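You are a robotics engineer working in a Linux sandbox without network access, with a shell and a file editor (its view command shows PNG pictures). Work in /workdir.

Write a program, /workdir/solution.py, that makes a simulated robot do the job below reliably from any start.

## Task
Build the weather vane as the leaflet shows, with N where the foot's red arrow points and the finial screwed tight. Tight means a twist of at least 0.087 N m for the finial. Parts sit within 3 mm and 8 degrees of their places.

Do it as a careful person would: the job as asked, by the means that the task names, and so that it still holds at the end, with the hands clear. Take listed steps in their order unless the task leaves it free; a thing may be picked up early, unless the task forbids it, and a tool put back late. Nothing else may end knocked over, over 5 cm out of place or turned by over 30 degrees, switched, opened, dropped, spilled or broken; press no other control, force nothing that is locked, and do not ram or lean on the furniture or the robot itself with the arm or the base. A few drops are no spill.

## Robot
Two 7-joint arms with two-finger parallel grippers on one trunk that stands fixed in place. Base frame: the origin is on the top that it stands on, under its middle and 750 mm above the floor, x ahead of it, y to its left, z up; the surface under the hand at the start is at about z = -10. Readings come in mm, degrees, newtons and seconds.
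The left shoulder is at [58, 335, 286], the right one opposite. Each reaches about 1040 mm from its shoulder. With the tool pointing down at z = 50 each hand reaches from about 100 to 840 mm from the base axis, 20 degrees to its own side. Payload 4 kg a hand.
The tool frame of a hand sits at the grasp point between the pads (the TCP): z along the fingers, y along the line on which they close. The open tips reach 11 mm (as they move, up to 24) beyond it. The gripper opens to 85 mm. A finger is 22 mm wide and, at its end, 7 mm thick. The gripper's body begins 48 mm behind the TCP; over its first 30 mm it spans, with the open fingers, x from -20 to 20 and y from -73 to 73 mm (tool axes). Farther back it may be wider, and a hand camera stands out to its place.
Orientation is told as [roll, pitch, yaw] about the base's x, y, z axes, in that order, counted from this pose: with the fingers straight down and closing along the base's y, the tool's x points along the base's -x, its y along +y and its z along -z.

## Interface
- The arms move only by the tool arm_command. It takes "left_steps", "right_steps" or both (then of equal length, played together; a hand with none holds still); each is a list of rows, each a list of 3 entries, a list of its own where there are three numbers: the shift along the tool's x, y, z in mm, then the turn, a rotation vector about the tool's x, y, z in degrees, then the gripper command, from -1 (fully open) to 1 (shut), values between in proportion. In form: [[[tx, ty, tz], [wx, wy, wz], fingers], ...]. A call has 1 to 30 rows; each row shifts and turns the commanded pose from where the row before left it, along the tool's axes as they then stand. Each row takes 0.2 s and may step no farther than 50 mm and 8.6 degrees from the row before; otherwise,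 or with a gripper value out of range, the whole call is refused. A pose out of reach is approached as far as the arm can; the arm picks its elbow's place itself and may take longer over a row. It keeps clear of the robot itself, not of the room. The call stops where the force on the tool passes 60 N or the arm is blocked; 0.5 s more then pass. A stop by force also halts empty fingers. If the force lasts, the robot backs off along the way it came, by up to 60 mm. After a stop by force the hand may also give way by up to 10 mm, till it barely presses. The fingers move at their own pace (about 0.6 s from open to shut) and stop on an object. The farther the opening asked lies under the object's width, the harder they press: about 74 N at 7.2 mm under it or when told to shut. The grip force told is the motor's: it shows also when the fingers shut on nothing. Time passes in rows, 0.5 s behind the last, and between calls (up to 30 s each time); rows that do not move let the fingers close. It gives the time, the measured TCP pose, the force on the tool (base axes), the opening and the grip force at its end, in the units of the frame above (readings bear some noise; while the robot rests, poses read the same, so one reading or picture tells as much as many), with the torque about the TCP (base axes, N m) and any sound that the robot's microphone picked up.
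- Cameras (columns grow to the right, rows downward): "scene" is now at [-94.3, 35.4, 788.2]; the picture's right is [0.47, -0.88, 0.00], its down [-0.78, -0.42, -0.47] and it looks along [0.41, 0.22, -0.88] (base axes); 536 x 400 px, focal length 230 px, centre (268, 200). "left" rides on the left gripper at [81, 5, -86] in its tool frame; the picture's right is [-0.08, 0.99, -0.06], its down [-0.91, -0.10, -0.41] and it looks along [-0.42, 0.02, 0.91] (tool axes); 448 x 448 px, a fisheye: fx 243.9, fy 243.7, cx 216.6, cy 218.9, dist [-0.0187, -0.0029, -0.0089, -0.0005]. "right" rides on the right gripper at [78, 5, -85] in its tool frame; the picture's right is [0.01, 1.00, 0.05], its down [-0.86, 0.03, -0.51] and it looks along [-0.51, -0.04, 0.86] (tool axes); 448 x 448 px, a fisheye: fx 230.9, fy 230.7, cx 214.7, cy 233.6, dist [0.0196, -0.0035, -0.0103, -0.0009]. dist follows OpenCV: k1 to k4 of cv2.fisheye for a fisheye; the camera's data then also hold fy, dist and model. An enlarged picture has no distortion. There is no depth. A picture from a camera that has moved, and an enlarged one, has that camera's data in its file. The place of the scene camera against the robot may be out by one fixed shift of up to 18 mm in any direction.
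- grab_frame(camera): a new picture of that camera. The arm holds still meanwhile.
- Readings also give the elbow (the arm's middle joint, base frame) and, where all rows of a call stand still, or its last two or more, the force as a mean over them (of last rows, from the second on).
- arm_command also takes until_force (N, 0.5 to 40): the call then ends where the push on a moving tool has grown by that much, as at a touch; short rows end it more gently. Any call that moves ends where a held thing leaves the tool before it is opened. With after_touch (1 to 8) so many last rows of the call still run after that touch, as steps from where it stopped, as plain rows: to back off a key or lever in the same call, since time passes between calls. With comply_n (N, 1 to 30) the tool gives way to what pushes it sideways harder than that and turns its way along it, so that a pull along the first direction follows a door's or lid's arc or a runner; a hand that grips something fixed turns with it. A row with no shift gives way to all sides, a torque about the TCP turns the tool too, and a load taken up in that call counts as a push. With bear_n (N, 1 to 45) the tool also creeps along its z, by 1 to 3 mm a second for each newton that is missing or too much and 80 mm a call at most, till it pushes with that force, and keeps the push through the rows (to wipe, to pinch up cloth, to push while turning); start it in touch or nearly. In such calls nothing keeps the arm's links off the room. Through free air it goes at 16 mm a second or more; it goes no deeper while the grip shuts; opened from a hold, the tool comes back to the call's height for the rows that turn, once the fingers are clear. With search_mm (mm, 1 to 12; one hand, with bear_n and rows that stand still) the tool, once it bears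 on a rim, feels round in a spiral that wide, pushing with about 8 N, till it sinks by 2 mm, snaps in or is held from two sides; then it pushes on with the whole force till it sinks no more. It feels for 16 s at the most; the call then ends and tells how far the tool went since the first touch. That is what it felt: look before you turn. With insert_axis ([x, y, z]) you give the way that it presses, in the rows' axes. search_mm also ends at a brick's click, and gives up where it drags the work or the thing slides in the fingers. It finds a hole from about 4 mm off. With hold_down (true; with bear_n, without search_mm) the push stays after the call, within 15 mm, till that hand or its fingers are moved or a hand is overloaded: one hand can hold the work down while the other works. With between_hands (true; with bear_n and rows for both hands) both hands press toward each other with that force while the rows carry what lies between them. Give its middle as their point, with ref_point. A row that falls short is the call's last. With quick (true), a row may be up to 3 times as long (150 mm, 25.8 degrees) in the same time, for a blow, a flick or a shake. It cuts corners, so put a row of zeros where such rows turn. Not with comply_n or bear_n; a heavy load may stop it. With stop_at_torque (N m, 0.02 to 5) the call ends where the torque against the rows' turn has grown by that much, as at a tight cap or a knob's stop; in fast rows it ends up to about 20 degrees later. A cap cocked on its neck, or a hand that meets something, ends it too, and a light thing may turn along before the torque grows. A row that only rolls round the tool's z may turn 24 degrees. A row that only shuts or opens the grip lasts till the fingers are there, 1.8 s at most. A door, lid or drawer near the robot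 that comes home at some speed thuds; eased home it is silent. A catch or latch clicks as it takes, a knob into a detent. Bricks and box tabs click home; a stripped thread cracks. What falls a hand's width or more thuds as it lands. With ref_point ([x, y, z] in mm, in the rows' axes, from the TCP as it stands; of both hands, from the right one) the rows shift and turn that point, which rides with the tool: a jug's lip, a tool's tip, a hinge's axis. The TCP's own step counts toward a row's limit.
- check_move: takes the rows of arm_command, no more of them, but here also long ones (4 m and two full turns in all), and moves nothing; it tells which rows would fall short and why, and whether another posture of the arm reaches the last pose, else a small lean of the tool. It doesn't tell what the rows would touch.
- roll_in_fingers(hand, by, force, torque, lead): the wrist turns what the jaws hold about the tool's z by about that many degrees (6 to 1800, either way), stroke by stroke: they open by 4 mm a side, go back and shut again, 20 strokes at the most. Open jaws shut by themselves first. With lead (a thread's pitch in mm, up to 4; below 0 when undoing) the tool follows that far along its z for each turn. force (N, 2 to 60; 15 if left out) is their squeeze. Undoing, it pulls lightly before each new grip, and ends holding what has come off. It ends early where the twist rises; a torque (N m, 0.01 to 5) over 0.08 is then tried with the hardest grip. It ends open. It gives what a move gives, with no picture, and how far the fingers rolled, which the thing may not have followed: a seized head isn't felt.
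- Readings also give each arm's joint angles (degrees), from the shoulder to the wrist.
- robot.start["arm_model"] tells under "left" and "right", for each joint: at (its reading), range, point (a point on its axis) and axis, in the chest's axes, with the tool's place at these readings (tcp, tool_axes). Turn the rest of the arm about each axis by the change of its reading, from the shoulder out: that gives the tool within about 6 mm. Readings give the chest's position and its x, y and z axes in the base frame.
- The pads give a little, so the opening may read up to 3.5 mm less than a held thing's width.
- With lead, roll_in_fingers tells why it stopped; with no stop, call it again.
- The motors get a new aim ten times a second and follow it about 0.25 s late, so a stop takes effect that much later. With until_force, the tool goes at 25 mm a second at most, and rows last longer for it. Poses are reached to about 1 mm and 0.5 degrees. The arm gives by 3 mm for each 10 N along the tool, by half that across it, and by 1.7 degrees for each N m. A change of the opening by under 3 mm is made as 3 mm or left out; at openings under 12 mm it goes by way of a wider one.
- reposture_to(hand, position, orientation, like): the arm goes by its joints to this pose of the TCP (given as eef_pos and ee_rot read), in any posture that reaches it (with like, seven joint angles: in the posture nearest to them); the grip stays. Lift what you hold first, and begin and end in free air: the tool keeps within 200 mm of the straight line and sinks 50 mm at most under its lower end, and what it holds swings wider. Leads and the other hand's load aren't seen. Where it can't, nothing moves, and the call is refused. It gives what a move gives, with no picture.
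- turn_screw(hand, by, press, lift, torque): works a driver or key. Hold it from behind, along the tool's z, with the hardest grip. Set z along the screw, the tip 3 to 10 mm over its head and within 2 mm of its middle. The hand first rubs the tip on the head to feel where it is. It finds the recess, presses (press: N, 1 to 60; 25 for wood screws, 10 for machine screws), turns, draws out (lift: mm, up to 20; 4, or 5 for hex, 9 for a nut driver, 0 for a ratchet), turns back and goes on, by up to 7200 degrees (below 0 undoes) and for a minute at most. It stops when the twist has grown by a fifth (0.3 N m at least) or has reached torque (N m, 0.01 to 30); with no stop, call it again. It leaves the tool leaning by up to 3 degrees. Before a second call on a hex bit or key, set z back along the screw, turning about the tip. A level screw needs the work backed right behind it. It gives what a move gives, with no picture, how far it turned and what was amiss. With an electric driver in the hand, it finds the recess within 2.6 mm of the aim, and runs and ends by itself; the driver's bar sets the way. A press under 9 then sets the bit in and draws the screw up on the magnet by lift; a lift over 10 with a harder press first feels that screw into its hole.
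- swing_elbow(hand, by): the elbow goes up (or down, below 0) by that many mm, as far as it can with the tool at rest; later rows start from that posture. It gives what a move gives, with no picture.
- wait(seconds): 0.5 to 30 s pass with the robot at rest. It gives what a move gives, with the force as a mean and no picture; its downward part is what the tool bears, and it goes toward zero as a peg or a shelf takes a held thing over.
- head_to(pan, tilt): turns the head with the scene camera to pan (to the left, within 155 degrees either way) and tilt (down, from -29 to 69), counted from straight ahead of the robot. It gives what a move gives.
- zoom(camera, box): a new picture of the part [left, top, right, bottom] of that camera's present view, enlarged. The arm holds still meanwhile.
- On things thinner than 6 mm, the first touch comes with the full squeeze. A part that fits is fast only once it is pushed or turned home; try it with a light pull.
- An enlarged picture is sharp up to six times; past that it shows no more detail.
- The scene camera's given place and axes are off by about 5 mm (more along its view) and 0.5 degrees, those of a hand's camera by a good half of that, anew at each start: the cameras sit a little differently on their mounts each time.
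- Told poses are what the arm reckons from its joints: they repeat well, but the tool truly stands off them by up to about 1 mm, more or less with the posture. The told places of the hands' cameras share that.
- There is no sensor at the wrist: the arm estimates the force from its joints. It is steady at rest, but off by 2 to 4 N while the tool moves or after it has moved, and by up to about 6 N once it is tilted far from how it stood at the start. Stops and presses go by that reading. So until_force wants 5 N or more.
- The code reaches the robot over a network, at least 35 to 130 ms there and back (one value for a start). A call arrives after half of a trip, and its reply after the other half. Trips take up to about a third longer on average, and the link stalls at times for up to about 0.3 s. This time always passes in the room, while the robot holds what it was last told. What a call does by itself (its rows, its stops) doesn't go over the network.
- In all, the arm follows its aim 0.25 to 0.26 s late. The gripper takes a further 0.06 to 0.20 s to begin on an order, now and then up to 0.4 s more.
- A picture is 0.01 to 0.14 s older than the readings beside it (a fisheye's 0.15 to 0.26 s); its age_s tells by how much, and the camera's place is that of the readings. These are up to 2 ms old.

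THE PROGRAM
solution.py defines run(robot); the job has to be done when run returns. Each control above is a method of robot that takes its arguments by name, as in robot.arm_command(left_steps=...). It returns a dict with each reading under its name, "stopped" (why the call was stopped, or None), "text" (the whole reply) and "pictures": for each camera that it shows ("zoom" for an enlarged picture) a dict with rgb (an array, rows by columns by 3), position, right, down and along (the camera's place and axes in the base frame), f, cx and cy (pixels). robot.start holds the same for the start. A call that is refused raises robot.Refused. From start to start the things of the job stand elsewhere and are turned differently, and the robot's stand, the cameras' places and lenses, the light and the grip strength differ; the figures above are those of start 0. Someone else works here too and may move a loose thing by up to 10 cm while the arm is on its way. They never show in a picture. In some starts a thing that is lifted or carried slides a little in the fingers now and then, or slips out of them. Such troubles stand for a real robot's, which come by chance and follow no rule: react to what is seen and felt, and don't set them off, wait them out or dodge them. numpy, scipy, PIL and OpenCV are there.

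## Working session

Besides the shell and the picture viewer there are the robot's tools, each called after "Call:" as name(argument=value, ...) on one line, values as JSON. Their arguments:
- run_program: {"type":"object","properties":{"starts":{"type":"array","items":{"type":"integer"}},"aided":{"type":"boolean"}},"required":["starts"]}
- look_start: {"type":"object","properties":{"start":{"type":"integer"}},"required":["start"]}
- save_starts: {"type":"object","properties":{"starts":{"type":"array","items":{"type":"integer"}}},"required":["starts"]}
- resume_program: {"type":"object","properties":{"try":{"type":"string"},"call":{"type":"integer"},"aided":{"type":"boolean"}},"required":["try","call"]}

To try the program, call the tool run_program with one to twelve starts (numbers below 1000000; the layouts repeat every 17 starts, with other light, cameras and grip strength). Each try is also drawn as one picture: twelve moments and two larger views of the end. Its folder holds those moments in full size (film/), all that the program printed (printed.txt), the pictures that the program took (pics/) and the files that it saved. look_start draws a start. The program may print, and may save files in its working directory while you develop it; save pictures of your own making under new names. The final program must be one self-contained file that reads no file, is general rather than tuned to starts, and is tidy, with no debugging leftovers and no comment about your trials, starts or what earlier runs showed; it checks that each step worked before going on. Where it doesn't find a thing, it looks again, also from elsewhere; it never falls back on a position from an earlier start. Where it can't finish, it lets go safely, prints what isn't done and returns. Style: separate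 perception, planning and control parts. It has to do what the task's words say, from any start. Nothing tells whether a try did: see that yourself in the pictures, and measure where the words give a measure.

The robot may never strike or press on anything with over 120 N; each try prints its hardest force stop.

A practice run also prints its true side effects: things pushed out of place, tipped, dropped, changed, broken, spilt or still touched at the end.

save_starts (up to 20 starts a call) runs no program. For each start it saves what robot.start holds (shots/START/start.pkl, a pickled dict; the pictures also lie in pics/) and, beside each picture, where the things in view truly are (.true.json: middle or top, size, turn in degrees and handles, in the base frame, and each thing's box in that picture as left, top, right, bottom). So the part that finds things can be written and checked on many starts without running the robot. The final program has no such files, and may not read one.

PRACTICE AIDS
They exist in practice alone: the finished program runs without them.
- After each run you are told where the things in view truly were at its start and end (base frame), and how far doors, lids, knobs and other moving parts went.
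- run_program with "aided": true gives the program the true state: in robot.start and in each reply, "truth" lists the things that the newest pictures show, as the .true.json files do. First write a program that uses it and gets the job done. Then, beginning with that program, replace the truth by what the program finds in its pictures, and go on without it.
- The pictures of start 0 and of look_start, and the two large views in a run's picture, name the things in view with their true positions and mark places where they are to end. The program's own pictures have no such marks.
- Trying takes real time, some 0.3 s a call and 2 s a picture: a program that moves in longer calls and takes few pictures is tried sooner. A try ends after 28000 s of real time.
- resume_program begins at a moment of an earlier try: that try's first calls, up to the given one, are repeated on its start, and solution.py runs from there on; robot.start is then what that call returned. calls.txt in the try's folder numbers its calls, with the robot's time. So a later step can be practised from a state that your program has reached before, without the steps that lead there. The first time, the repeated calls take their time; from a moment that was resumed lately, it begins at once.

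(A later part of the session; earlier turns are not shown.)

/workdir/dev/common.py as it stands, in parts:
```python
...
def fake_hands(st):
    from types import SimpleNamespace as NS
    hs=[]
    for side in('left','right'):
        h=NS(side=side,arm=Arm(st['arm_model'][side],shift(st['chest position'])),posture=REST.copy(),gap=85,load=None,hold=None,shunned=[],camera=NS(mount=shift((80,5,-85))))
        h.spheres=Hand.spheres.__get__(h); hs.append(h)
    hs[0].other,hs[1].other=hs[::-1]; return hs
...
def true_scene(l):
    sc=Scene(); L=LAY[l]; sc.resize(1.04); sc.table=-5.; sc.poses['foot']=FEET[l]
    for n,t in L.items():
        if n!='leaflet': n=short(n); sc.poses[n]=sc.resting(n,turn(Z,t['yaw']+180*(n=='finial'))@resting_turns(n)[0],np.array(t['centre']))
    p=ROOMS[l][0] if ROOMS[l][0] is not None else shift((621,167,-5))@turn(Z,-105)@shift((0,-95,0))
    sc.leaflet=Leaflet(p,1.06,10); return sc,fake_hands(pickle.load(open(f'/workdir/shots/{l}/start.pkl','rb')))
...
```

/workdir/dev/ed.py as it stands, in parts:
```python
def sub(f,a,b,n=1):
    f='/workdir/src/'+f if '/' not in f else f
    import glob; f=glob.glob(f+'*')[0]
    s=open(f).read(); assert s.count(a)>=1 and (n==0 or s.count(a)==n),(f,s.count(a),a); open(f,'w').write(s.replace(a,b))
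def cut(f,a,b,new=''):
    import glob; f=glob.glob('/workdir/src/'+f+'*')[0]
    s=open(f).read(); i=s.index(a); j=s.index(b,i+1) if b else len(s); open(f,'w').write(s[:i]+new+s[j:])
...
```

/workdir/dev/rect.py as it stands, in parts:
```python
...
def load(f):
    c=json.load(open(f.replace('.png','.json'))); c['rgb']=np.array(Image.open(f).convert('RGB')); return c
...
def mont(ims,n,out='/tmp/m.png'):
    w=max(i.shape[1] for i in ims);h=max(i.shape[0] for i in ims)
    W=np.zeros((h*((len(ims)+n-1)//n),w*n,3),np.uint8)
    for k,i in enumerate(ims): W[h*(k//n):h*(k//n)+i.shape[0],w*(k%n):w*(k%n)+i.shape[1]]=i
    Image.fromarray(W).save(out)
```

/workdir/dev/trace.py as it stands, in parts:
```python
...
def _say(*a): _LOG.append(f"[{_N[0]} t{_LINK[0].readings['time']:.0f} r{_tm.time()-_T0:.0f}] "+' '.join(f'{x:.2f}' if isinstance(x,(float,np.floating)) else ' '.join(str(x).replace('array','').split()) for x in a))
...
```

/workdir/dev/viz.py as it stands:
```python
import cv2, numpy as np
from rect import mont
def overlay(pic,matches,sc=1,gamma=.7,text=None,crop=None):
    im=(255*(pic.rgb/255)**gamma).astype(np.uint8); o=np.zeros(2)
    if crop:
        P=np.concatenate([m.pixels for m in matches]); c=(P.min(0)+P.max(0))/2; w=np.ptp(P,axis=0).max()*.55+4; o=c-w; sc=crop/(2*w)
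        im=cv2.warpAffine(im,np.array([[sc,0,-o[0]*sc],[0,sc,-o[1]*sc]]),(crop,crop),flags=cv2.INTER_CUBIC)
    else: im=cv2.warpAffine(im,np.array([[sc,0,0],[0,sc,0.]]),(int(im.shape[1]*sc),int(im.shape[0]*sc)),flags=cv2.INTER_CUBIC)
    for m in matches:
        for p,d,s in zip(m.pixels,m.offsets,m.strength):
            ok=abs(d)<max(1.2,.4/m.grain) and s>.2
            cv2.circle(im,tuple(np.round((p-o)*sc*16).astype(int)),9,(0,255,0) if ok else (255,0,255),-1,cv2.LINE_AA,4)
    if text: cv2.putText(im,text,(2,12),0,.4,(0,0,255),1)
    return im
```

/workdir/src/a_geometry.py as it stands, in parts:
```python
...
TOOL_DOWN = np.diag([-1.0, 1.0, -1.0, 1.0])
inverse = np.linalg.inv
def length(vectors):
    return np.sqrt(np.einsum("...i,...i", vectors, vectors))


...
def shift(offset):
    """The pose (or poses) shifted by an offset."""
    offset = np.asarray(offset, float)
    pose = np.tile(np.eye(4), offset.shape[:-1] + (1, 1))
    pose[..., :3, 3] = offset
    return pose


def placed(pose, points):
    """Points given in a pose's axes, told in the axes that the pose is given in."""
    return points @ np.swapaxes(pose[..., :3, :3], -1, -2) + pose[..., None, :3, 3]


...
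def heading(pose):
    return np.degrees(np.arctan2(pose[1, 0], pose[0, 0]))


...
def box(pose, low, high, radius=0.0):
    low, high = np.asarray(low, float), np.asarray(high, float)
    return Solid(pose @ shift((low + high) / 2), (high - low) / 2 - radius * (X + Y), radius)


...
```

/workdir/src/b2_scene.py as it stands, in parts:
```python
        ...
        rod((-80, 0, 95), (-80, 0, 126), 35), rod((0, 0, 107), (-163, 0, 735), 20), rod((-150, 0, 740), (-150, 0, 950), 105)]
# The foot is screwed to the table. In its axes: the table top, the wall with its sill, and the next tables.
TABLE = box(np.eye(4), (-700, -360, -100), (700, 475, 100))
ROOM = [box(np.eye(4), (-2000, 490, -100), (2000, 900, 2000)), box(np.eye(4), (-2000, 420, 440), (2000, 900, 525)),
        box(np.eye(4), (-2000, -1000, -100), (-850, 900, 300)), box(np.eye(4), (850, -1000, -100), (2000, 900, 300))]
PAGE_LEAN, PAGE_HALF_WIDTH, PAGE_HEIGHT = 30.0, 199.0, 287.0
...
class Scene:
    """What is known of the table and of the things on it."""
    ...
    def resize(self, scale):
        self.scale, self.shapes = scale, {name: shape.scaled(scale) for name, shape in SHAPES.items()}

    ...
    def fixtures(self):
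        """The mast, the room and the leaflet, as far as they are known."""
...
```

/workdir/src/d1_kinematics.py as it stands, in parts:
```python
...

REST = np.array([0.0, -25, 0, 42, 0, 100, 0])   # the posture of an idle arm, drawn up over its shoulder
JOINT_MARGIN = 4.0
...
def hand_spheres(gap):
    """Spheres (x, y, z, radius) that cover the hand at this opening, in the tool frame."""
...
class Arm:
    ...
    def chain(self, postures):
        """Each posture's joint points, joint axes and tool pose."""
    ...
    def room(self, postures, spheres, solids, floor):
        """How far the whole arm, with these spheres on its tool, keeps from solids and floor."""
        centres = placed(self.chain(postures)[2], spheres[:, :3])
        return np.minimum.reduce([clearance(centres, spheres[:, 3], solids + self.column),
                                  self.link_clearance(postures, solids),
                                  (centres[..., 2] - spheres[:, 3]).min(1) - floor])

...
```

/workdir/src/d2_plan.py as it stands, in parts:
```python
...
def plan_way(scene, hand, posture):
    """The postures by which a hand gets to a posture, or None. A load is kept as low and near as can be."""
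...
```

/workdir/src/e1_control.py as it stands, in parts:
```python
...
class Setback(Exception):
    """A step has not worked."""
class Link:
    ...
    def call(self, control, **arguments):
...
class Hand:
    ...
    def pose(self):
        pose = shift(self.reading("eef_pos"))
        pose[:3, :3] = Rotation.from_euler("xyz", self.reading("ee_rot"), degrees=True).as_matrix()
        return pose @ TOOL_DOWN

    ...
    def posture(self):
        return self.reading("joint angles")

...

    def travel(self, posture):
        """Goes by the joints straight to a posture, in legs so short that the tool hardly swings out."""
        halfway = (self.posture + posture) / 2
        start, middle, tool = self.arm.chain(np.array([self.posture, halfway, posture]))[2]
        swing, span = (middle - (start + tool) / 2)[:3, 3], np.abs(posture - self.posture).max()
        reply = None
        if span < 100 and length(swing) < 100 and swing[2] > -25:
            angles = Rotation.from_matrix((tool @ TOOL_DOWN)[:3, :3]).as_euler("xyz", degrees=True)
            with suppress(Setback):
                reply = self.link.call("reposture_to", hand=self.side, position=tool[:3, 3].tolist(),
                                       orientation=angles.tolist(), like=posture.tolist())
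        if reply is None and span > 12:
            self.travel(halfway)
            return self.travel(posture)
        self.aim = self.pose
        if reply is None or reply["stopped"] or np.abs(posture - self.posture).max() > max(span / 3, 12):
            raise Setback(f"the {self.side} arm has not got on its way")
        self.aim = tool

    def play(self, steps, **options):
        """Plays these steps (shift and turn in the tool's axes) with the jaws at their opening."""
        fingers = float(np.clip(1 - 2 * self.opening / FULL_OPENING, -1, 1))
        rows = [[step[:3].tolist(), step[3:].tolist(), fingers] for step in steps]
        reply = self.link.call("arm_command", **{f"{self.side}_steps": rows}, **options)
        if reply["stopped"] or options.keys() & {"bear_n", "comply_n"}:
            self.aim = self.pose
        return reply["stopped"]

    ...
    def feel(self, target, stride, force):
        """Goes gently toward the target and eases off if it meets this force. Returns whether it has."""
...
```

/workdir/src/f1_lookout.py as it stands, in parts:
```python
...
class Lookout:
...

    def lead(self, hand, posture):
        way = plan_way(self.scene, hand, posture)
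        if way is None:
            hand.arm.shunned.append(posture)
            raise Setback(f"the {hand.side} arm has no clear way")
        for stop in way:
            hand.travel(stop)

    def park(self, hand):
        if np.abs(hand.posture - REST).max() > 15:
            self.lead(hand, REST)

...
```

```bash
cd /workdir && cat src/f2_fitter.py; cat dev/ed.py dev/build.py dev/trace.py dev/extra.py dev/t_only.py dev/sb dev/lg; cat dev/common.py
```

```text
SQUEEZE, SOFT_SQUEEZE = 11.0, 6.5   # the jaws are asked to shut this far under a part's width; the rain cone is rubber
THREAD_PITCH = 1.5
TWIST = 0.12                        # N m, safely over the 0.087 that counts as tight
MOVES_PER_STEP = 24


class Fitter:
    """Takes the parts and puts them in their places."""

    def __init__(self, lookout):
        self.lookout, self.hands, self.scene = lookout, lookout.hands, lookout.scene

    def do_step(self, name):
        """Makes one move after the other, planning anew each time, till the part is seen in its place."""
        trouble, misses = "the moves have run out", 0
        for hand in self.hands:
            hand.arm.shunned.clear()
        for _ in range(MOVES_PER_STEP):
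            try:
                self.track_down(name)
                if name in self.scene.mounted:
                    return
                self.make_move(name)
            except Setback as setback:
                trouble = setback
            misses = 0 if name in self.scene.poses or any(hand.load for hand in self.hands) else misses + 1
            if misses > 4:
                break
        raise Setback(f"the {name} could not be mounted: {trouble}")

    def track_down(self, name):
        """Finds any part that has left a hand, and this one if its place isn't known."""
        scene, wanted = self.scene, {name}
        for hand in self.hands:
            if hand.load and hand.pinches:
                return
            if hand.load:
                wanted.add(hand.load)
                scene.last_seen[hand.load], hand.load = hand.pose @ hand.hold, None
        if name not in scene.poses and name in scene.last_seen:
            if length((scene.last_seen[name] - scene.goal(name))[:2, 3]) < 40:
                self.accept(name, is_fast=name != "finial")
        self.lookout.search(wanted, looks=8)

    def make_move(self, name):
        move = plan_step(self.scene, self.hands, name)
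        if move is None:
            if name in self.scene.poses:
                self.scene.remove(name)
            raise Setback("it is out of sight or out of reach")
        if move.put.hand.load:
            (self.mount if move.mounts else self.set_down)(move.name, move.put)
        elif move.name == "finial" and rise_left(self.scene, "finial", move.take.pose):
            self.screw_again(move.take)
        else:
            self.take(move.name, move.take)

    def accept(self, name, is_fast=True):
        if self.lookout.inspect(name) and is_fast:
            self.scene.mounted.append(name)

    def confirm(self, hand, name, pose):
        """Where exactly the part is that was thought to rest at this pose."""
        scene = self.scene
        picture = hand.camera.close_up(placed(pose, scene.shapes[name].corners), 15)
        finding = refit(picture, scene, name, pose, resting_spread(name, pose), (6, 4, 3, 2, 1.2, 0.8))
        if finding.support < LIKELY:
            scene.remove(name)
            raise Setback(f"the {name} is not where it was")
        scene.poses[name] = finding.pose
        if length(step_between(pose, finding.pose)) > 8:
            raise Setback(f"the {name} has moved")
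        return finding.pose

    @contextmanager
    def around(self, name, stance):
        """Brings the open jaws round a part, by sight, and afterwards takes the hand back."""
        hand, grasp, pose = stance.hand, stance.grasp, stance.pose
        hand.grip(grasp.width + PLAY)
        self.lookout.go(hand, stance.posture)
        hand.glide(shift(stance.way) @ pose @ grasp.tool)
        try:
            for share in (0.35, 0):
                pose = self.confirm(hand, name, pose)
                if hand.feel(shift(share * stance.way) @ pose @ grasp.tool, 5, 10):
                    hand.arm.shunned.append(stance.posture)
                    raise Setback(f"the way to the {name} is blocked")
            yield hand
        finally:
            hand.withdraw(shift(stance.way) @ pose @ grasp.tool)

    def take(self, name, stance):
        width = stance.grasp.width
        with self.around(name, stance) as hand:
            hand.grip(width - (SOFT_SQUEEZE if name == "rain cone" else SQUEEZE))
            hand.settle(2)
            if not hand.pinches or hand.gap > width + 2.5:
                hand.grip(width + PLAY)
                hand.arm.shunned.append(stance.posture)
                raise Setback(f"the jaws have missed the {name}")
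            hand.load, hand.hold, hand.width = name, inverse(stance.grasp.tool), width
            self.scene.remove(name)
        self.check_hold(hand)

    def check_hold(self, hand, also=()):
        """Measures how the load sits in the hand. Returns the picture, which shows these points too."""
        scene, name = self.scene, hand.load
        if not hand.pinches:
            raise Setback("the part has left the hand")
        picture = hand.camera.close_up([*placed(hand.pose @ hand.hold, scene.shapes[name].corners), *also], 14)
        squash = max(100 * (1 - (hand.gap + 1) / hand.width), 2) if name == "rain cone" else 0
        finding = measure_hold(picture, scene, name, hand.pose, hand.hold, squash)
        if finding.support > 0.55:
            hand.hold = inverse(hand.pose) @ finding.pose
        return picture

    def set_down(self, name, stance):
        hand = stance.hand
        self.lookout.go(hand, stance.posture)
        hand.settle()
        self.check_hold(hand)
        target = stance.pose @ inverse(hand.hold)
        hand.feel(shift(0.3 * stance.way) @ target, 5, 10)
        hand.feel(raised(target, -1.5), 3, 7)
        hand.release()
        self.scene.poses[name] = stance.pose
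        hand.withdraw(shift(stance.way) @ hand.aim)

    def mount(self, name, stance):
        scene, hand, carrier = self.scene, stance.hand, STEPS[name][0]
        goal, rise = stance.pose, mounting_rise(scene, name)
        self.lookout.go(hand, stance.posture)
        hand.glide(shift(stance.way) @ goal @ inverse(hand.hold))
        picture = self.check_hold(hand, goal[:3, 3] + np.outer((rise, rise - 40), Z))
        seen = refit(picture, scene, carrier, scene.poses[carrier], (0.5, 0.5, 0, 0, 0, 0, 0),
                     covers=[(scene.shapes[name], hand.pose @ hand.hold)])
        if seen.support > LIKELY:
            goal = seen.pose @ inverse(scene.poses[carrier]) @ goal
        above = shift(stance.way) @ goal @ inverse(hand.hold)
        try:
            hand.glide(above)
            self.lower(hand, goal, rise)
            if name == "finial":
                self.start_thread(hand)
            is_fast = name != "finial" or self.screw_tight(hand)
            hand.release()
        finally:
            hand.withdraw(raised(hand.aim, (above - hand.aim)[2, 3]))
        self.accept(name, is_fast)

    def lower(self, hand, goal, rise):
        """Lowers the held part on its carrier till it is home, or so nearly that it slides the rest."""
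        def height():
            return (hand.pose @ hand.hold - goal)[2, 3]

        for _ in range(3):
            hand.feel(raised(hand.aim, -height() - 7), 4, 10)
            _say("left", height(), "rise", rise, "xy", (hand.pose @ hand.hold - goal)[:2, 3])  #DBG
            if height() < 3 or not hand.pinches or hand.load == "finial":
                return
            is_threaded = hand.press(15, search_mm=4)
            self.check_hold(hand)
            _say("left", height())  #DBG
            if is_threaded and height() < min(12, 0.55 * rise):
                return
        raise Setback("it doesn't go home")

    @staticmethod
    def start_thread(hand):
        """Turns the held finial back and then on by nearly a turn, and tries it with a light pull."""
        for sense in (-1, 1):
            hand.wind(sense, 7)
        seat = hand.aim
        if not hand.feel(raised(seat, 8), 1, 8):
            raise Setback("the thread has not caught")
        hand.feel(seat, 1, 10)

    @staticmethod
    def screw_tight(hand):
        """Turns the finial till it stops. Returns whether it has then borne the full twist."""
        stops = (hand.screw(1800, THREAD_PITCH, TWIST) for _ in range(6))
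        return "torque" in next(filter(None, stops), "")

    def screw_again(self, stance):
        """Backs a finial that is not tight in its place off by a turn, and screws it on anew."""
        with self.around("finial", stance) as hand:
            hand.screw(-360, -THREAD_PITCH, TWIST)
            is_fast = self.screw_tight(hand)
            hand.grip(stance.grasp.width + PLAY)
        self.accept("finial", is_fast)

    def let_go(self):
        """Puts down whatever a hand still holds, and takes both hands clear."""
        for hand in self.hands:
            with suppress(Setback):
                move = hand.load and hand.pinches and plan_move(self.scene, self.hands, hand.load, aside=True)
                if move:
                    self.set_down(move.name, move.put)
        for hand in self.hands:
            with suppress(Setback):
                self.lookout.park(hand)


def run(robot):
    link, scene = Link(robot), Scene()
    hands = [Hand(link, "left"), Hand(link, "right")]
    hands[0].other, hands[1].other = hands[::-1]
    lookout = Lookout(link, hands, scene)
    fitter = Fitter(lookout)
    try:
        lookout.get_bearings()
        lookout.search(STEPS, looks=10)
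        for name in STEPS:
            if name not in ONLY: continue  #DBG
            fitter.do_step(name)
        print("The weather vane is built and its finial is tight.")
    except Setback as setback:
        print(f"Not mounted: {', '.join(name for name in STEPS if name not in scene.mounted)} ({setback}).")
    finally:
        fitter.let_go()
ONLY=STEPS  #DBG
def sub(f,a,b,n=1):
    f='/workdir/src/'+f if '/' not in f else f
    import glob; f=glob.glob(f+'*')[0]
    s=open(f).read(); assert s.count(a)>=1 and (n==0 or s.count(a)==n),(f,s.count(a),a); open(f,'w').write(s.replace(a,b))
def cut(f,a,b,new=''):
    import glob; f=glob.glob('/workdir/src/'+f+'*')[0]
    s=open(f).read(); i=s.index(a); j=s.index(b,i+1) if b else len(s); open(f,'w').write(s[:i]+new+s[j:])
def add(f,new):
    import glob; f=glob.glob('/workdir/src/'+f+'*')[0]; open(f,'a').write(new)
"""build.py [final | test-file]: joins src into solution.py"""
import sys,glob,os
s=''.join(open(f).read() for f in sorted(glob.glob('/workdir/src/*.py'))).rstrip()+'\n'
if sys.argv[1:]!=['final']:
    for f in sys.argv[1:]: s+='\n'+open(f).read()
    x=open('/workdir/dev/extra.py').read() if os.path.exists('/workdir/dev/extra.py') else ''
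    s+=open('/workdir/dev/trace.py').read().replace('exec(_EXTRA)',x)
else: s='\n'.join(l for l in s.split('\n') if '#DBG' not in l)
compile(s,'solution.py','exec'); open('/workdir/solution.py','w').write(s); print(len(s.split('\n')),'lines')

# ---- development harness (not part of the final program)
import pickle as _pk, time as _tm, copy as _cp, traceback as _tb
np.set_printoptions(precision=1, suppress=True, linewidth=200)
_REC=[]; _N=[0]; _NP=[-1]; _LINK=[None]; _LOG=[]; _T0=_tm.time(); _TRUTH={}
def _say(*a): _LOG.append(f"[{_N[0]} t{_LINK[0].readings['time']:.0f} r{_tm.time()-_T0:.0f}] "+' '.join(f'{x:.2f}' if isinstance(x,(float,np.floating)) else ' '.join(str(x).replace('array','').split()) for x in a))
_call=Link.call
def _c(self,control,**k):
    _LINK[0]=self; _N[0]+=1
    try: r=_call(self,control,**k)
    except Setback as e: _say('REFUSED',e); raise
    for n,p in (r.get('pictures') or {}).items(): _NP[0]+=1; p['file']=f'p{_NP[0]}'
    for t in r.get('truth') or []: _TRUTH[t['name']]=t
    if control in('arm_command','roll_in_fingers'):
        h=k.get('hand') or ('left' if 'left_steps' in k else 'right')
        _say('   ',control[:4],h[0],len(k.get(h+'_steps',[])),{a:b for a,b in k.items() if 'steps' not in a and a not in('hand','insert_axis','ref_point')},r[h+'_eef_pos'],'F',r[h+'_force'],'gap',r[h+'_finger_gap'],r[h+'_finger_force'],r['stopped'] or '',' | '.join(l for l in r['text'].split('\n') if not l.startswith(('time','left','right','chest','head','stopped','the left tool went','the right tool went'))))
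    elif r.get('stopped'): _say('   STOP',control,k.get('position') and np.round(k['position']),'at',r[k['hand']+'_eef_pos'],r[k['hand']+'_joint angles'],r['stopped'])
    return r
Link.call=_c
_pi=Picture.__init__
def _p(self,data,correction=np.eye(4),covers=()):
    _pi(self,data,correction,covers); self.meta=({k:v for k,v in data.items() if k!='rgb'},correction,covers); self.file=data.get('file')
Picture.__init__=_p
_si=Setback.__init__
def _s(self,*a): _si(self,*a); _say('SETBACK',*a)
Setback.__init__=_s
def _freeze(x):
    if isinstance(x,Picture): return {'PIC':_freeze(x.meta)}
    if isinstance(x,Shape): return {'SHAPE':(x.pieces,x.marks,x.shade)}
    if isinstance(x,Scene): return {'SCENE':{k:_cp.deepcopy(_freeze(v)) for k,v in x.__dict__.items() if k!='shapes'}}
    if isinstance(x,Hand): return {'HAND':dict(side=x.side,posture=x.posture,other=x.other.posture,gap=x.gap,load=x.load,hold=x.hold,width=x.width,shunned=list(x.arm.shunned),mount=x.camera.mount,pose=x.pose)}
    if hasattr(x,'_fields'): return {'NT':(type(x).__name__,[_freeze(v) for v in x])}
    if isinstance(x,(list,tuple)): return type(x)(_freeze(v) for v in x)
    return x
def _watch(name,show=None,keep=True,cls=None):
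    f=getattr(cls,name,None) if cls else globals().get(name)
    if f is None: return
    def g(*a,**k):
        fa=(_freeze(a),{n:_freeze(v) for n,v in k.items()}) if keep and not _DEPTH[0] else None; t=_tm.time()
        _DEPTH[0]+=keep
        try: r=f(*a,**k)
        finally: _DEPTH[0]-=keep
        if not _DEPTH[0]:
            if fa: _REC.append((name,fa,_freeze(r),_N[0]))
            if show: _say(f'{name}#{len(_REC)-1} {_tm.time()-t:.1f}s',*show(r,*a,**k))
        return r
    if cls: setattr(cls,name,g)
    else: globals()[name]=g
_DEPTH=[0]
_f=lambda r:(None,) if r is None else (r.name,r.pose[:3,3],'yaw',heading(r.pose),'lean',lean(r.pose),'sup',r.support,'shown',r.match.share_shown)
_watch('identify',lambda r,p,s,spot,*a,**k:(p.file,spot,*_f(r)))
_watch('unexplained_spots')
_watch('locate_leaflet',lambda r,*a,**k:(None,) if r is None else (placed(r.pose,np.array([[0,91*r.size,0]]))[0],heading(r.pose),398*r.size))
_watch('find_foot',lambda r,p,*a:(p.file,None) if r is None else (p.file,r[0][:3,3],heading(r[0]),r[1]))
_watch('calibrate',lambda r,*a:(r[0][:3,3],heading(r[0]),'%.4f'%r[1],{k:step_between(np.eye(4),v).round(2).tolist() for k,v in r[2].items()},np.round(r[3],2).tolist(),'offs',length(OFFS[0])))
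exec(_EXTRA)
_run=run
def run(robot):
    try: _run(robot)
    except Exception: _say('CRASH',_tb.format_exc()); print('CRASH',_tb.format_exc()[-400:])
    finally:
        open('log.txt','w').write('\n'.join(_LOG)+'\n'); _pk.dump((_REC,{k:v for k,v in robot.start.items() if k!='pictures'}),open('rec.pkl','wb'))
        print('setbacks',sum('SETBACK' in l for l in _LOG),_LOG[-1][:24])
def _tell(s):
    if s.pose is None: return 'held'
    T=s.pose@s.grasp.tool; return f"{s.hand.side[0]}{s.cost:.1f} t{(180-lean(T))*np.sign(T[2,0]+1e-3):.0f} w{s.grasp.width:.1f} at {s.pose[:3,3].round()}"+('/' if abs(unit(s.way)[2])<.99 else '')
_watch('plan_step',lambda r,*a:(None,) if r is None else ('=====',r.name,_tell(r.take),'>',_tell(r.put),r.mounts))
def _rf(r,p,s,n,pose,*a,**k):
    d=step_between(pose,r.pose); return p.file,n,'d',d.ravel(),'sup',r.support,'shown',r.match.share_shown
_watch('refit',_rf)
def _mh(r,p,s,n,T,H,sq):
    d=step_between(T@H,r.pose); return p.file,n,'dw',d[:3],'rt',d[3:]@T[:3,:3],'sup',r.support,'sh',r.match.share_shown
_watch('measure_hold',_mh)
_watch('find_on_carrier',lambda r,p,s,n,*a:(p.file,n,'off',step_between(s.goal(n),r.pose),'sup',r.support,'sh',r.match.share_shown))
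ONLY=["finial"]
#!/bin/bash
for d in /workdir/runs/$1*; do echo "== $(basename $d) $(grep -c 'found no way' $d/log.txt)"; grep -h "SETBACK\|STOP" $d/log.txt | grep -v "found no way" | sed -E 's/ t[0-9]+ r[0-9]+\]/]/; s/SETBACK //; s/stopped .(left|right) hand.: //; s/\] \[[^]]*\] the/] the/; s/; the commanded.*//' | awk '{k=$0; sub(/^[^ ]* /,"",k); if(k!=p)print; p=k}' | head -${2:-8} | cut -c1-170; done
#!/bin/bash
# lg RUN_START [from-regex] : compact log
f=$(ls -d /workdir/runs/*$1 | tail -1)/log.txt
sed -n "/${2:-=====}/,\$p" $f | sed -E 's/ t[0-9]+ r[0-9]+\]/]/; s/ [0-9.]+s / /; s/the force on the tool changed by as much as was asked/TOUCH/; s/\{.until_force.: ([0-9]+)\}/u\1/; s/\{\} //; s/arm_ //; s/; the commanded pose (now lies|is now)[^|]*(got|one)//; s/stopped (in row [0-9]+ )?.(left|right) hand.: //; s/, / /g; s/shown/sh/' | cut -c1-${W:-210}
import sys,glob,pickle,time
sys.path.insert(0,'/workdir/dev')
for _f in sorted(glob.glob('/workdir/src/*.py')): exec(compile(open(_f).read(),_f,'exec'),globals())
from viz import *
np.set_printoptions(precision=2, suppress=True, linewidth=170)
import os,json
from PIL import Image
class Run:
    def __init__(s,d):
        s.d=d if '/' in str(d) else sorted(glob.glob(f'/workdir/runs/{int(d):03d}_*'))[0]
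        s.rec,s.start=pickle.load(open(s.d+'/rec.pkl','rb')); s.n=int(s.d.split('start')[1].split('_')[0])
        s.files=sorted((f for f in glob.glob(s.d+'/pics/*.png') if not os.path.basename(f).startswith('000_')),key=lambda f:int(os.path.basename(f).split('_')[0]))
    def rgb(s,p): return np.array(Image.open(s.files[int(str(p).lstrip('p'))]).convert('RGB'))
    def thaw(s,x):
        if isinstance(x,dict) and len(x)==1:
            (k,v),=x.items()
            if k=='PIC':
                d,c,cv=s.thaw(v); p=Picture(dict(d,rgb=s.rgb(d['file'])),c,cv); p.file=d['file']; return p
            if k=='SHAPE': return Shape(*v)
            if k=='SCENE':
                sc=Scene(); sc.__dict__.update(v); sc.poses=dict(sc.poses); sc.leaflet=s.thaw(sc.leaflet)
                if sc.scale not in _SH: sc.resize(sc.scale); _SH[sc.scale]=sc.shapes
                sc.shapes=_SH[sc.scale]; return sc
            if k=='NT': return globals()[v[0]](*s.thaw(v[1]))
            if k=='HAND':
                hs=fake_hands(s.start); h=hs[v['side']=='right']; h.posture=v['posture']; h.other.posture=v['other']; h.gap=v['gap']; h.load=v['load']; h.hold=v['hold']; h.width=v.get('width'); h.arm.shunned=v.get('shunned',[]); h.camera.mount=v['mount']; h.pose=v['pose']; return h
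        if isinstance(x,(list,tuple)): return type(x)(s.thaw(v) for v in x)
        return x
    def get(s,i):
        n,(a,k),r,_=s.rec[i]; return s.thaw(a),{m:s.thaw(v) for m,v in k.items()},s.thaw(r)
    def all(s,name): return [i for i,r in enumerate(s.rec) if r[0]==name]
_SH={}
def fake_hands(st):
    from types import SimpleNamespace as NS
    hs=[]
    for side in('left','right'):
        h=NS(side=side,arm=Arm(st['arm_model'][side],shift(st['chest position'])),posture=REST.copy(),gap=85,load=None,hold=None,shunned=[],camera=NS(mount=shift((80,5,-85))))
        h.spheres=Hand.spheres.__get__(h); hs.append(h)
    hs[0].other,hs[1].other=hs[::-1]; return hs
LAY=pickle.load(open('/workdir/dev/layouts.pkl','rb'))

FEET=pickle.load(open('/workdir/dev/feet.pkl','rb')); ROOMS=pickle.load(open('/workdir/dev/rooms.pkl','rb'))
def short(n): return n[0].upper() if 'letter' in n else n
def true_scene(l):
    sc=Scene(); L=LAY[l]; sc.resize(1.04); sc.table=-5.; sc.poses['foot']=FEET[l]
    for n,t in L.items():
        if n!='leaflet': n=short(n); sc.poses[n]=sc.resting(n,turn(Z,t['yaw']+180*(n=='finial'))@resting_turns(n)[0],np.array(t['centre']))
    p=ROOMS[l][0] if ROOMS[l][0] is not None else shift((621,167,-5))@turn(Z,-105)@shift((0,-95,0))
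    sc.leaflet=Leaflet(p,1.06,10); return sc,fake_hands(pickle.load(open(f'/workdir/shots/{l}/start.pkl','rb')))
def tell(s):
    if s.pose is None: return 'held'
    T=s.pose@s.grasp.tool; return f"{s.hand.side[0]}{s.cost:.1f} t{(180-lean(T))*np.sign(T[2,0]+1e-3):.0f}"+('/' if abs(unit(s.way)[2])<.99 else '')+('' if s.grasp.cost<.45 else '*')
```

```bash
cd /workdir && ls runs | tail -14; dev/sb 027 12; ls runs/027*115*/ ; cat dev/show.py dev/plan_all.py
```

```text
027_start102
027_start103
027_start106
027_start107
027_start11
027_start110
027_start111
027_start114
027_start115
027_start117
027_start3
027_start7
028_start7
029_start7
== 027_start102 2
== 027_start103 18
[420] STOP reposture_to [377. 230. 252.] at [376.9, 230.4, 251.9] the held thing left the tool
[420] the left arm has not got on its way
[524] the finial is not where it was
== 027_start106 2
== 027_start107 4
[356] STOP reposture_to [410. 101. 161.] at [355.5, 253.9, 120.2] the held thing left the tool
[356] the left arm has not got on its way
== 027_start11 0
[230] the part has left the hand
== 027_start110 8
[273] the part has left the hand
[501] the finial is not where it was
[539] the part has left the hand
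== 027_start111 6
[154] the right arm has no clear way
[156] the right arm has not got on its way
[160] the right arm has no clear way
[368] STOP reposture_to [190. 127. 234.] at [307.9, 222.7, 199.3] the held thing left the tool
[368] the left arm has not got on its way
[413] it doesn't go home
[574] it is out of sight or out of reach
[723] the copper ball could not be mounted: it is out of sight or out of reach
== 027_start114 18
[303] the part has left the hand
[517] the finial is not where it was
== 027_start115 12
[131] STOP reposture_to [579. 174. 447.] at [671.7, -189.6, 748.2] the force on the tool passed its limit at 80 N (the readings are from after the stop)
[131] the right arm has not got on its way
[133] STOP reposture_to [574. 198. 451.] at [673.7, -196.1, 733.8] the arm was blocked (hand on something outside)
[133] the right arm has not got on its way
[136] STOP reposture_to [672. -11. 634.] at [675.6, -198.9, 705.4] the arm was blocked
[136] the right arm has not got on its way
[139] STOP reposture_to [670. -11. 615.] at [674.8, -200.5, 696.5] the arm was blocked (hand on something outside)
[139] the right arm has not got on its way
[141] STOP reposture_to [552. 199. 414.] at [677.9, -202.1, 682.4] the arm was blocked (hand on something outside)
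[141] the right arm has not got on its way
[143] STOP reposture_to [546. 197. 411.] at [678.9, -202.8, 685.2] the arm was blocked (hand on something outside)
[143] the right arm has not got on its way
== 027_start117 4
[126] the left arm has not got on its way
[191] the right arm has not got on its way
[286] the S is not where it was
[567] the finial is not where it was
== 027_start3 4
[146] the rain cone is not where it was
[231] it is out of sight or out of reach
[352] the rain cone could not be mounted: it is out of sight or out of reach
== 027_start7 56
[136] the part has left the hand
[345] the right arm has not got on its way
[367] the S could not be mounted: the right arm has not got on its way
calls.txt
film
film.png
log.txt
pics
printed.txt
rec.pkl
solution.py
exec(open('/workdir/dev/common.py').read())
ims=[]; size=int(os.environ.get('S',320))
for arg in sys.argv[1:]:
    d,ids=arg.split(':'); r=Run(glob.glob('/workdir/runs/'+d.replace('_','_start'))[0])
    for i in ids.split(','):
        if i[0]=='p': im=r.rgb(i); ims.append(cv2.resize(im,(size,size),interpolation=cv2.INTER_AREA)); continue
        a,k,res=r.get(int(i))
        ims.append(cv2.resize(overlay(a[0],[res.match] if res else [],text=f"{r.n} {i}",sc=size/448),(size,size)))
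mont(ims,1300//size)
exec(open('/workdir/dev/common.py').read())
_rt=Arm.route; CASES=[]
def _r(s,*a):
    t=time.time(); r=_rt(s,*a)
    if r is None or time.time()-t>1: CASES.append((l,n,s,a,r is None)); pickle.dump(CASES,open(f'/tmp/cases{sys.argv[1]}.pkl','wb'))
    return r
Arm.route=_r
for l in map(int,sys.argv[1:]):
    sc,hs=true_scene(l); o=[]; t0=time.time()
    for n in STEPS:
        s=n.split()[0][:5]+':'; odd=False
        for i in range(6):
            if n not in sc.poses: s+='?'; break
            m=plan_step(sc,hs,n)
            if m is None: s+='NONE'; break
            h=m.take.hand; h.other.posture=REST.copy()
            if plan_way(sc,h,m.take.posture) is None: s+='NOWAY0'; odd=True
            h.posture=m.take.posture; h.load,h.hold,h.width=m.name,inverse(m.take.grasp.tool),m.take.grasp.width; sc.remove(m.name)
            m2=plan_step(sc,hs,n)
            if m2 is None: s+='NONE2'; m2=m; odd=True
            way=plan_way(sc,h,m2.put.posture)
            if way is None: w='NOWAY'; odd=True
            else:
                Q=np.concatenate([np.linspace(a,b,12) for a,b in zip([h.posture]+list(way),way)]); P=h.arm.chain(Q)[2][:,:3,3]
                edge=(TABLE.half-np.abs(placed(inverse(sc.poses['foot']@TABLE.pose),P)))[:,:2].min()
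                w=f'd{np.abs(h.posture-m2.put.posture).max():.0f} z{P[:,2].max():.0f} e{edge:.0f}'; odd|=P[:,2].max()>370 or edge<60
            s+=f'[{m.name[:5]+" " if m.name!=n else ""}{tell(m.take)}>{tell(m2.put)[1:]} {w}]'; sc.poses[m.name]=m2.put.pose; h.load=None; h.posture=m2.put.posture
            if m2.mounts: break
        if odd or m is None or i>(n=='finial') or m.cost>6.5 or len(sys.argv)<4: o.append(s)
        sc.poses[n]=sc.goal(n); sc.mounted.append(n)
    print(l,f'{time.time()-t0:.0f}s',*o,flush=True)
```

```bash
cd /workdir && ls runs/027_start115/film; cat > /tmp/w.py <<'E'
exec(open('/workdir/dev/common.py').read())
ims=[]
for f in sorted(glob.glob('/workdir/runs/027_start115/film/*'))[:1]+sorted(glob.glob('/workdir/runs/027_start115/film/*'))[-2:]+sorted(glob.glob('/workdir/runs/027_start3/film/*'))[-2:]:
    ims.append(cv2.resize(np.array(Image.open(f).convert('RGB')),(500,400)))
mont(ims,3)
for l in range(17):
    sc,hs=true_scene(l); F=inverse(sc.poses['foot'])
    print(l,[ (placed(F,h.arm.shoulder[None])[0,:2].round(), (placed(F@h.arm.chain(REST[None])[2][0],hand_spheres(85)[:,:3])[:,1]+hand_spheres(85)[:,3]).max().round()) for h in hs], heading(sc.poses['foot']).round())
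print(hs[0].arm.chain(REST[None])[0], hs[0].arm.chain(REST[None])[2],hs[0].arm.limits)
E
python3 /tmp/w.py
```

```text
00_0s.png
01_35s.png
02_77s.png
03_116s.png
04_166s.png
05_231s.png
06_367s.png
07_514s.png
08_675s.png
09_795s.png
10_933s.png
11_1144s.png
0 [(array([  21., -255.]), np.float64(-45.0)), (array([ 668., -127.]), np.float64(83.0))] -101.0
1 [(array([ 161., -306.]), np.float64(-132.0)), (array([601., 186.]), np.float64(357.0))] -138.0
2 [(array([ -22., -175.]), np.float64(30.0)), (array([ 637., -150.]), np.float64(55.0))] -92.0
3 [(array([ 144., -239.]), np.float64(-59.0)), (array([611., 228.]), np.float64(406.0))] -135.0
4 [(array([-498., -242.]), np.float64(-35.0)), (array([ 160., -298.]), np.float64(-91.0))] -85.0
5 [(array([-540., -107.]), np.float64(102.0)), (array([ 102., -260.]), np.float64(-50.0))] -77.0
6 [(array([-269., -295.]), np.float64(-85.0)), (array([ 367., -116.]), np.float64(93.0))] -106.0
7 [(array([ -49., -160.]), np.float64(46.0)), (array([ 610., -193.]), np.float64(13.0))] -87.0
8 [(array([ -50., -191.]), np.float64(13.0)), (array([ 610., -194.]), np.float64(10.0))] -90.0
9 [(array([ -84., -216.]), np.float64(-15.0)), (array([485., 119.]), np.float64(319.0))] -120.0
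10 [(array([-589.,   75.]), np.float64(273.0)), (array([ -31., -276.]), np.float64(-77.0))] -58.0
11 [(array([-347., -255.]), np.float64(-48.0)), (array([ 311., -213.]), np.float64(-6.0))] -94.0
12 [(array([-296., -289.]), np.float64(-79.0)), (array([ 348., -146.]), np.float64(63.0))] -102.0
13 [(array([-114., -276.]), np.float64(-67.0)), (array([ 539., -182.]), np.float64(26.0))] -98.0
14 [(array([ -57., -171.]), np.float64(37.0)), (array([ 600., -226.]), np.float64(-19.0))] -85.0
15 [(array([  84., -255.]), np.float64(-74.0)), (array([557., 206.]), np.float64(385.0))] -134.0
16 [(array([-546., -115.]), np.float64(94.0)), (array([ 106., -218.]), np.float64(-9.0))] -81.0
[[[  60.1   330.    157.5 ]
  [  60.05  335.37  285.8 ]
  [ -28.81  341.74  476.51]
  [-117.77  335.42  667.16]
  [ -56.88  329.02  866.58]
  [ -25.94  328.88  967.78]
  [ 123.31  328.66  891.75]]] [[[  0.45  -0.     0.89 249.81]
  [  0.    -1.    -0.   328.7 ]
  [  0.89   0.    -0.45 827.23]
  [  0.     0.     0.     1.  ]]] [[-175. -126. -175.   14. -175. -117. -175.]
 [ 175.  126.  175.  145.  175.  117.  175.]]
```

View /tmp/m.png

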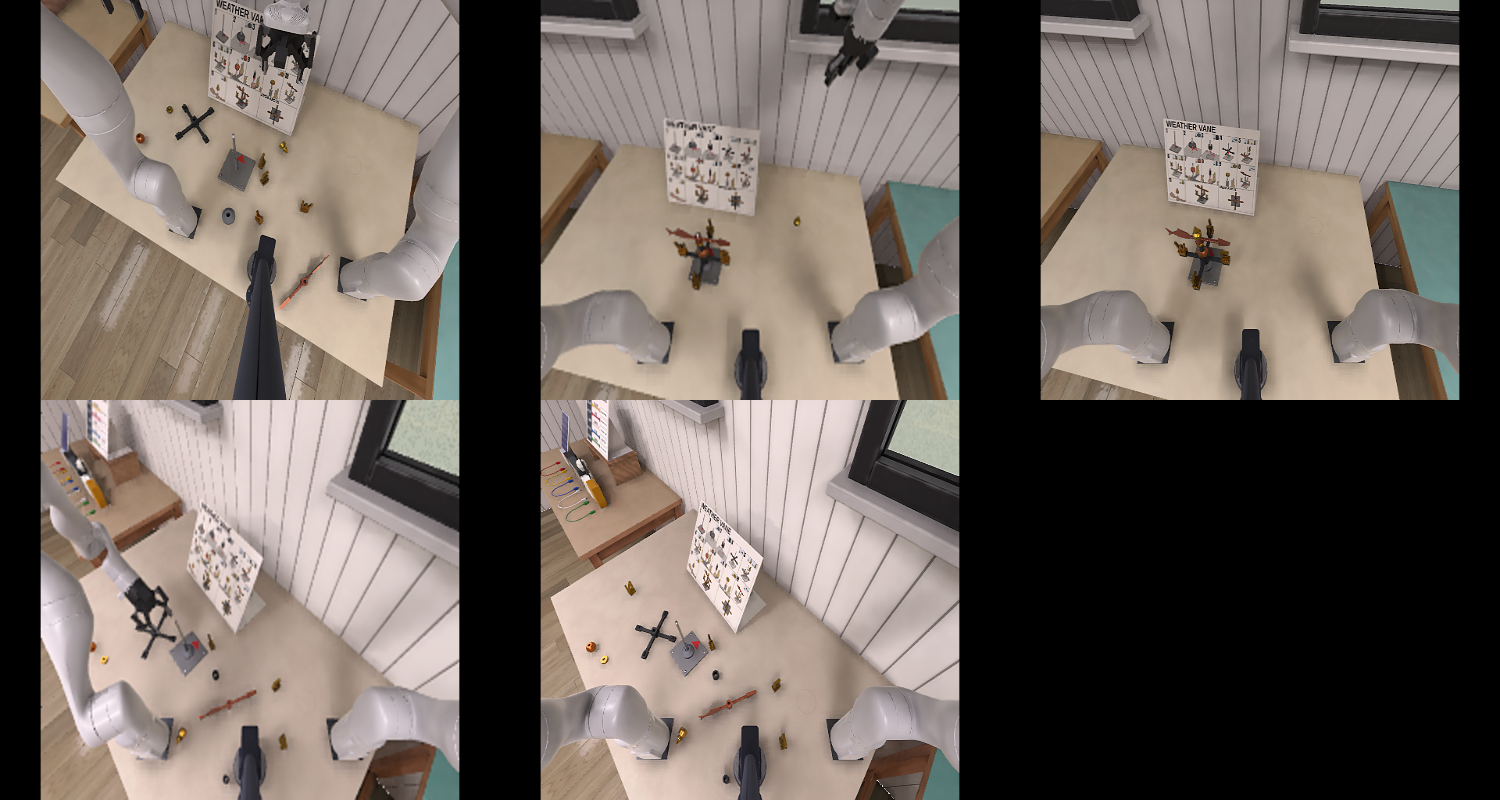

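```bash
cd /workdir && sed -n '151,161p' runs/027_start111/calls.txt | cut -c1-260; sed -n '124,128p;189,193p' runs/027_start117/calls.txt | cut -c1-260; grep -E "^\[(15[0-9]|16[01]) " runs/027_start111/log.txt | cut -c1-250; grep -E "^\[(12[4-8]|189|19[0-3]) " runs/027_start117/log.txt | cut -c1-250
```

```text
151 248.5 s zoom
152 249.1 s zoom
153 249.8 s zoom
154 250.6 s zoom
155 263.7 s reposture_to
156 266.3 s reposture_to
157 269.2 s reposture_to
158 270.3 s wait
159 270.3 s zoom
160 273.1 s arm_command
161 280.8 s arm_command
124 206.6 s reposture_to
125 212.2 s reposture_to
126 216.4 s reposture_to
127 219.5 s reposture_to
128 222.7 s reposture_to
189 314.8 s reposture_to
190 317.6 s reposture_to
191 320.1 s reposture_to
192 321.2 s wait
193 321.3 s grab_frame
[150 t246 r251] identify#92 0.2s p62 [ -97.8 -158.6 -5.8] finial [-110.5 -143.8 11.2] yaw 69.84 lean 109.09 sup 0.92 shown 1.00
[151 t246 r253] identify#94 0.5s p63 [ 71.7 271.9 -5.8] short sleeve [ 82.1 289.4 6.7] yaw 177.65 lean 90.02 sup 0.53 shown 1.00
[152 t246 r255] identify#96 1.3s p64 [ 155.7 -254.6 -5.8] None
[153 t246 r257] identify#98 0.6s p65 [221.7 7.9 -5.8] S [208.9 11. 9.7] yaw 132.81 lean 90.01 sup 0.42 shown 0.70
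[154 t246 r258] identify#100 0.1s p66 [ -1.8 226.9 -5.8] short sleeve [ -9.4 239.3 -5.8] yaw 0.00 lean 0.00 sup 0.90 shown 1.00
[154 t246 r263] SETBACK the right arm has no clear way
[156 t266 r276] SETBACK the right arm has not got on its way
[159 t270 r279] identify#102 0.2s p67 [-149.7 117.4 -5.8] N [-153.2 89.3 -5.8] yaw 7.09 lean 0.00 sup 0.92 shown 1.00
[159 t270 r281] plan_step#103 1.5s ===== rain cone r1.9 t54 w50.4 at [408. 512. -6.] > r1.5 t54 w50.4 at [194. 136. 2.] True
[160 t273 r282]  arm_ r 1 {} [-160.9, -39.6, 225.7] F [-1.2, 3.5, -1.1] gap 66.20 0.10  
[160 t273 r289] SETBACK the right arm has no clear way
[160 t273 r291] plan_step#104 1.6s ===== rain cone r2.5 t54 w50.4 at [408. 512. -6.] > r1.5 t54 w50.4 at [194. 136. 2.] True
[161 t281 r294]  arm_ r 1 {} [-160.9, -39.6, 225.7] F [-1.2, 3.5, -1.2] gap 66.20 0.10  
[124 t205 r214] SETBACK reposture_to was refused: it found no way there; nothing moved
[124 t205 r214] REFUSED reposture_to was refused: it found no way there; nothing moved
[126 t212 r219] SETBACK the left arm has not got on its way
[189 t310 r313] identify#114 0.2s p77 [220. 163.3 -0.5] copper ball [193.5 173. -0.5] yaw 0.00 lean 0.00 sup 0.93 shown 1.00
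[191 t318 r317] SETBACK the right arm has not got on its way
```

```bash
cd /workdir && cat > /tmp/e.py <<'E'
import sys; sys.path.insert(0,'/workdir/dev')
from ed import *
sub('b2','''ROOM = [box(np.eye(4), (-2000, 490, -100), (2000, 900, 2000)), box(np.eye(4), (-2000, 420, 440), (2000, 900, 525)),
''','''ROOM = [box(np.eye(4), (-2000, 480, -100), (2000, 900, 2000)), box(np.eye(4), (-2000, 405, 420), (2000, 900, 2000)),
''')
sub('b2','the wall with its sill,','the wall with its windows,')
sub('d1','REST = np.array([0.0, -25, 0, 42, 0, 100, 0])','REST = np.array([0.0, -32, 0, 42, 0, 100, 0])')
cut('e1','    def travel(self','    def play(self','''    def reposture(self, posture):
        """Has the robot take the arm to a posture. Returns its reply, or None if it refuses."""
        tool = self.arm.chain(posture[None])[2][0]
        angles = Rotation.from_matrix((tool @ TOOL_DOWN)[:3, :3]).as_euler("xyz", degrees=True)
        with suppress(Setback):
            reply = self.link.call("reposture_to", hand=self.side, position=tool[:3, 3].tolist(),
                                   orientation=angles.tolist(), like=posture.tolist())
            self.aim = self.pose if reply["stopped"] else tool
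            return reply
        return None

    def travel(self, start, end):
        """Goes by the joints from one posture to the next, in legs so short that the tool hardly swings out.

        Close by its own columns the robot moves by rows only. An arm that meets something goes back.
        """
        halfway, span = (start + end) / 2, np.abs(end - start).max()
        first, middle, last = self.arm.chain(np.array([start, halfway, end]))[2]
        swing = (middle - (first + last) / 2)[:3, 3]
        reply = self.reposture(end) if span < 100 and length(swing) < 100 and swing[2] > -25 else None
        if reply is None and span > 12:
            self.travel(start, halfway)
            self.travel(halfway, end)
        elif reply["stopped"] if reply else self.feel(last, 5, 15):
            if not self.load or self.pinches:
                self.reposture(start)
            raise Setback(f"the {self.side} arm has been stopped on its way")
        elif np.abs(end - self.posture).max() > 25:
            _say("astray", start, end, self.posture, bool(reply))  #DBG
            raise Setback(f"the {self.side} arm has left its way")

''')
cut('f1','    def lead(self','    def park(self','''    def lead(self, hand, posture):
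        """Takes a hand along a clear way to a posture, which is shunned from then on if that fails."""
        hand.arm.shunned.append(posture)
        way = plan_way(self.scene, hand, posture)
        if way is None:
            raise Setback(f"the {hand.side} arm has no clear way")
        for stop in way:
            hand.travel(hand.posture, stop)
        hand.arm.shunned.pop()

''')
E
python3 /tmp/e.py; cat > /tmp/r.py <<'E'
exec(open('/workdir/dev/common.py').read())
for f in sorted(glob.glob('/workdir/shots/*/start.pkl'),key=lambda f:int(f.split('/')[-2])):
    st=pickle.load(open(f,'rb')); hs=fake_hands(st); sc=Scene(); n=int(f.split('/')[-2]); tr,_=true_scene(n%17)
    for h in hs: h.posture=np.array(st[h.side+'_joint angles']); h.pose=shift(st[h.side+'_eef_pos'])
    o=[]
    for h in sorted(hs,key=lambda h:h.pose[1,3]*h.arm.shoulder[1]):
        q=np.append(h.posture[0],REST[1:]); w=plan_way(sc,h,q)
        Q=np.concatenate([np.linspace(a,b,30) for a,b in zip([h.posture]+list(w),w)])
        o+=[h.posture[0],len(w),h.arm.room(Q,hand_spheres(85),tr.fixtures(),0).min().round()]; h.posture=q
    print(n,*o,[h.arm.room(REST[None],hand_spheres(85),tr.fixtures(),0).round()[0].item() for h in hs],end=' | ')
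E
python3 /tmp/r.py
```

```text
0 52.5 1 40.0 -19.1 1 40.0 [40.0, 40.0] | 1 41.0 1 40.0 -17.1 1 40.0 [40.0, 40.0] | 2 49.6 1 40.0 -32.0 1 40.0 [40.0, 40.0] | 3 48.4 1 40.0 -28.8 1 40.0 [40.0, 40.0] | 4 34.5 1 40.0 -115.2 1 40.0 [40.0, 40.0] | 5 51.4 1 40.0 -115.1 1 40.0 [40.0, 40.0] | 6 15.4 1 40.0 13.0 1 40.0 [40.0, 40.0] | 7 50.9 1 40.0 -26.8 1 40.0 [40.0, 40.0] | 8 50.2 1 40.0 75.3 1 40.0 [40.0, 40.0] | 9 53.6 1 40.0 -42.0 1 40.0 [40.0, 40.0] | 10 41.0 1 40.0 -89.5 1 40.0 [40.0, 40.0] | 11 32.4 1 40.0 13.4 1 40.0 [40.0, 40.0] | 12 29.1 1 40.0 52.5 1 40.0 [40.0, 40.0] | 13 48.1 1 40.0 -35.6 1 40.0 [40.0, 40.0] | 14 47.1 1 40.0 -24.5 1 40.0 [40.0, 40.0] | 15 42.2 1 40.0 -40.2 1 40.0 [40.0, 40.0] | 16 24.7 1 40.0 93.2 1 40.0 [40.0, 40.0] | 17 49.5 1 40.0 -24.1 1 40.0 [40.0, 40.0] | 18 50.9 1 40.0 0.1 1 40.0 [40.0, 40.0] | 19 48.8 1 40.0 -1.7 1 40.0 [40.0, 40.0] | 20 49.7 1 40.0 -20.7 1 40.0 [40.0, 40.0] | 21 32.6 1 40.0 -12.4 1 40.0 [40.0, 40.0] | 22 45.1 1 40.0 15.1 1 40.0 [40.0, 40.0] | 23 30.4 1 40.0 25.4 1 40.0 [40.0, 40.0] | 24 47.3 1 40.0 0.6 1 40.0 [40.0, 40.0] | 25 49.7 1 40.0 2.8 1 40.0 [40.0, 40.0] | 26 47.5 1 40.0 -42.2 1 40.0 [40.0, 40.0] | 27 47.9 1 40.0 33.6 1 40.0 [40.0, 40.0] | 28 9.6 1 40.0 38.5 1 40.0 [40.0, 40.0] | 29 39.5 1 40.0 -1.9 1 40.0 [40.0, 40.0] | 30 47.5 1 40.0 1.2 1 40.0 [40.0, 40.0] | 31 47.8 1 40.0 -33.6 1 40.0 [40.0, 40.0] | 32 45.4 1 40.0 16.7 1 40.0 [40.0, 40.0] | 33 32.1 1 40.0 81.8 1 40.0 [40.0, 40.0] | 34 48.9 1 40.0 -22.8 1 40.0 [40.0, 40.0] | 51 51.7 1 40.0 -58.7 1 29.0 [40.0, 40.0] | 68 51.5 1 40.0 -5.4 1 40.0 [40.0, 40.0] | 
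```

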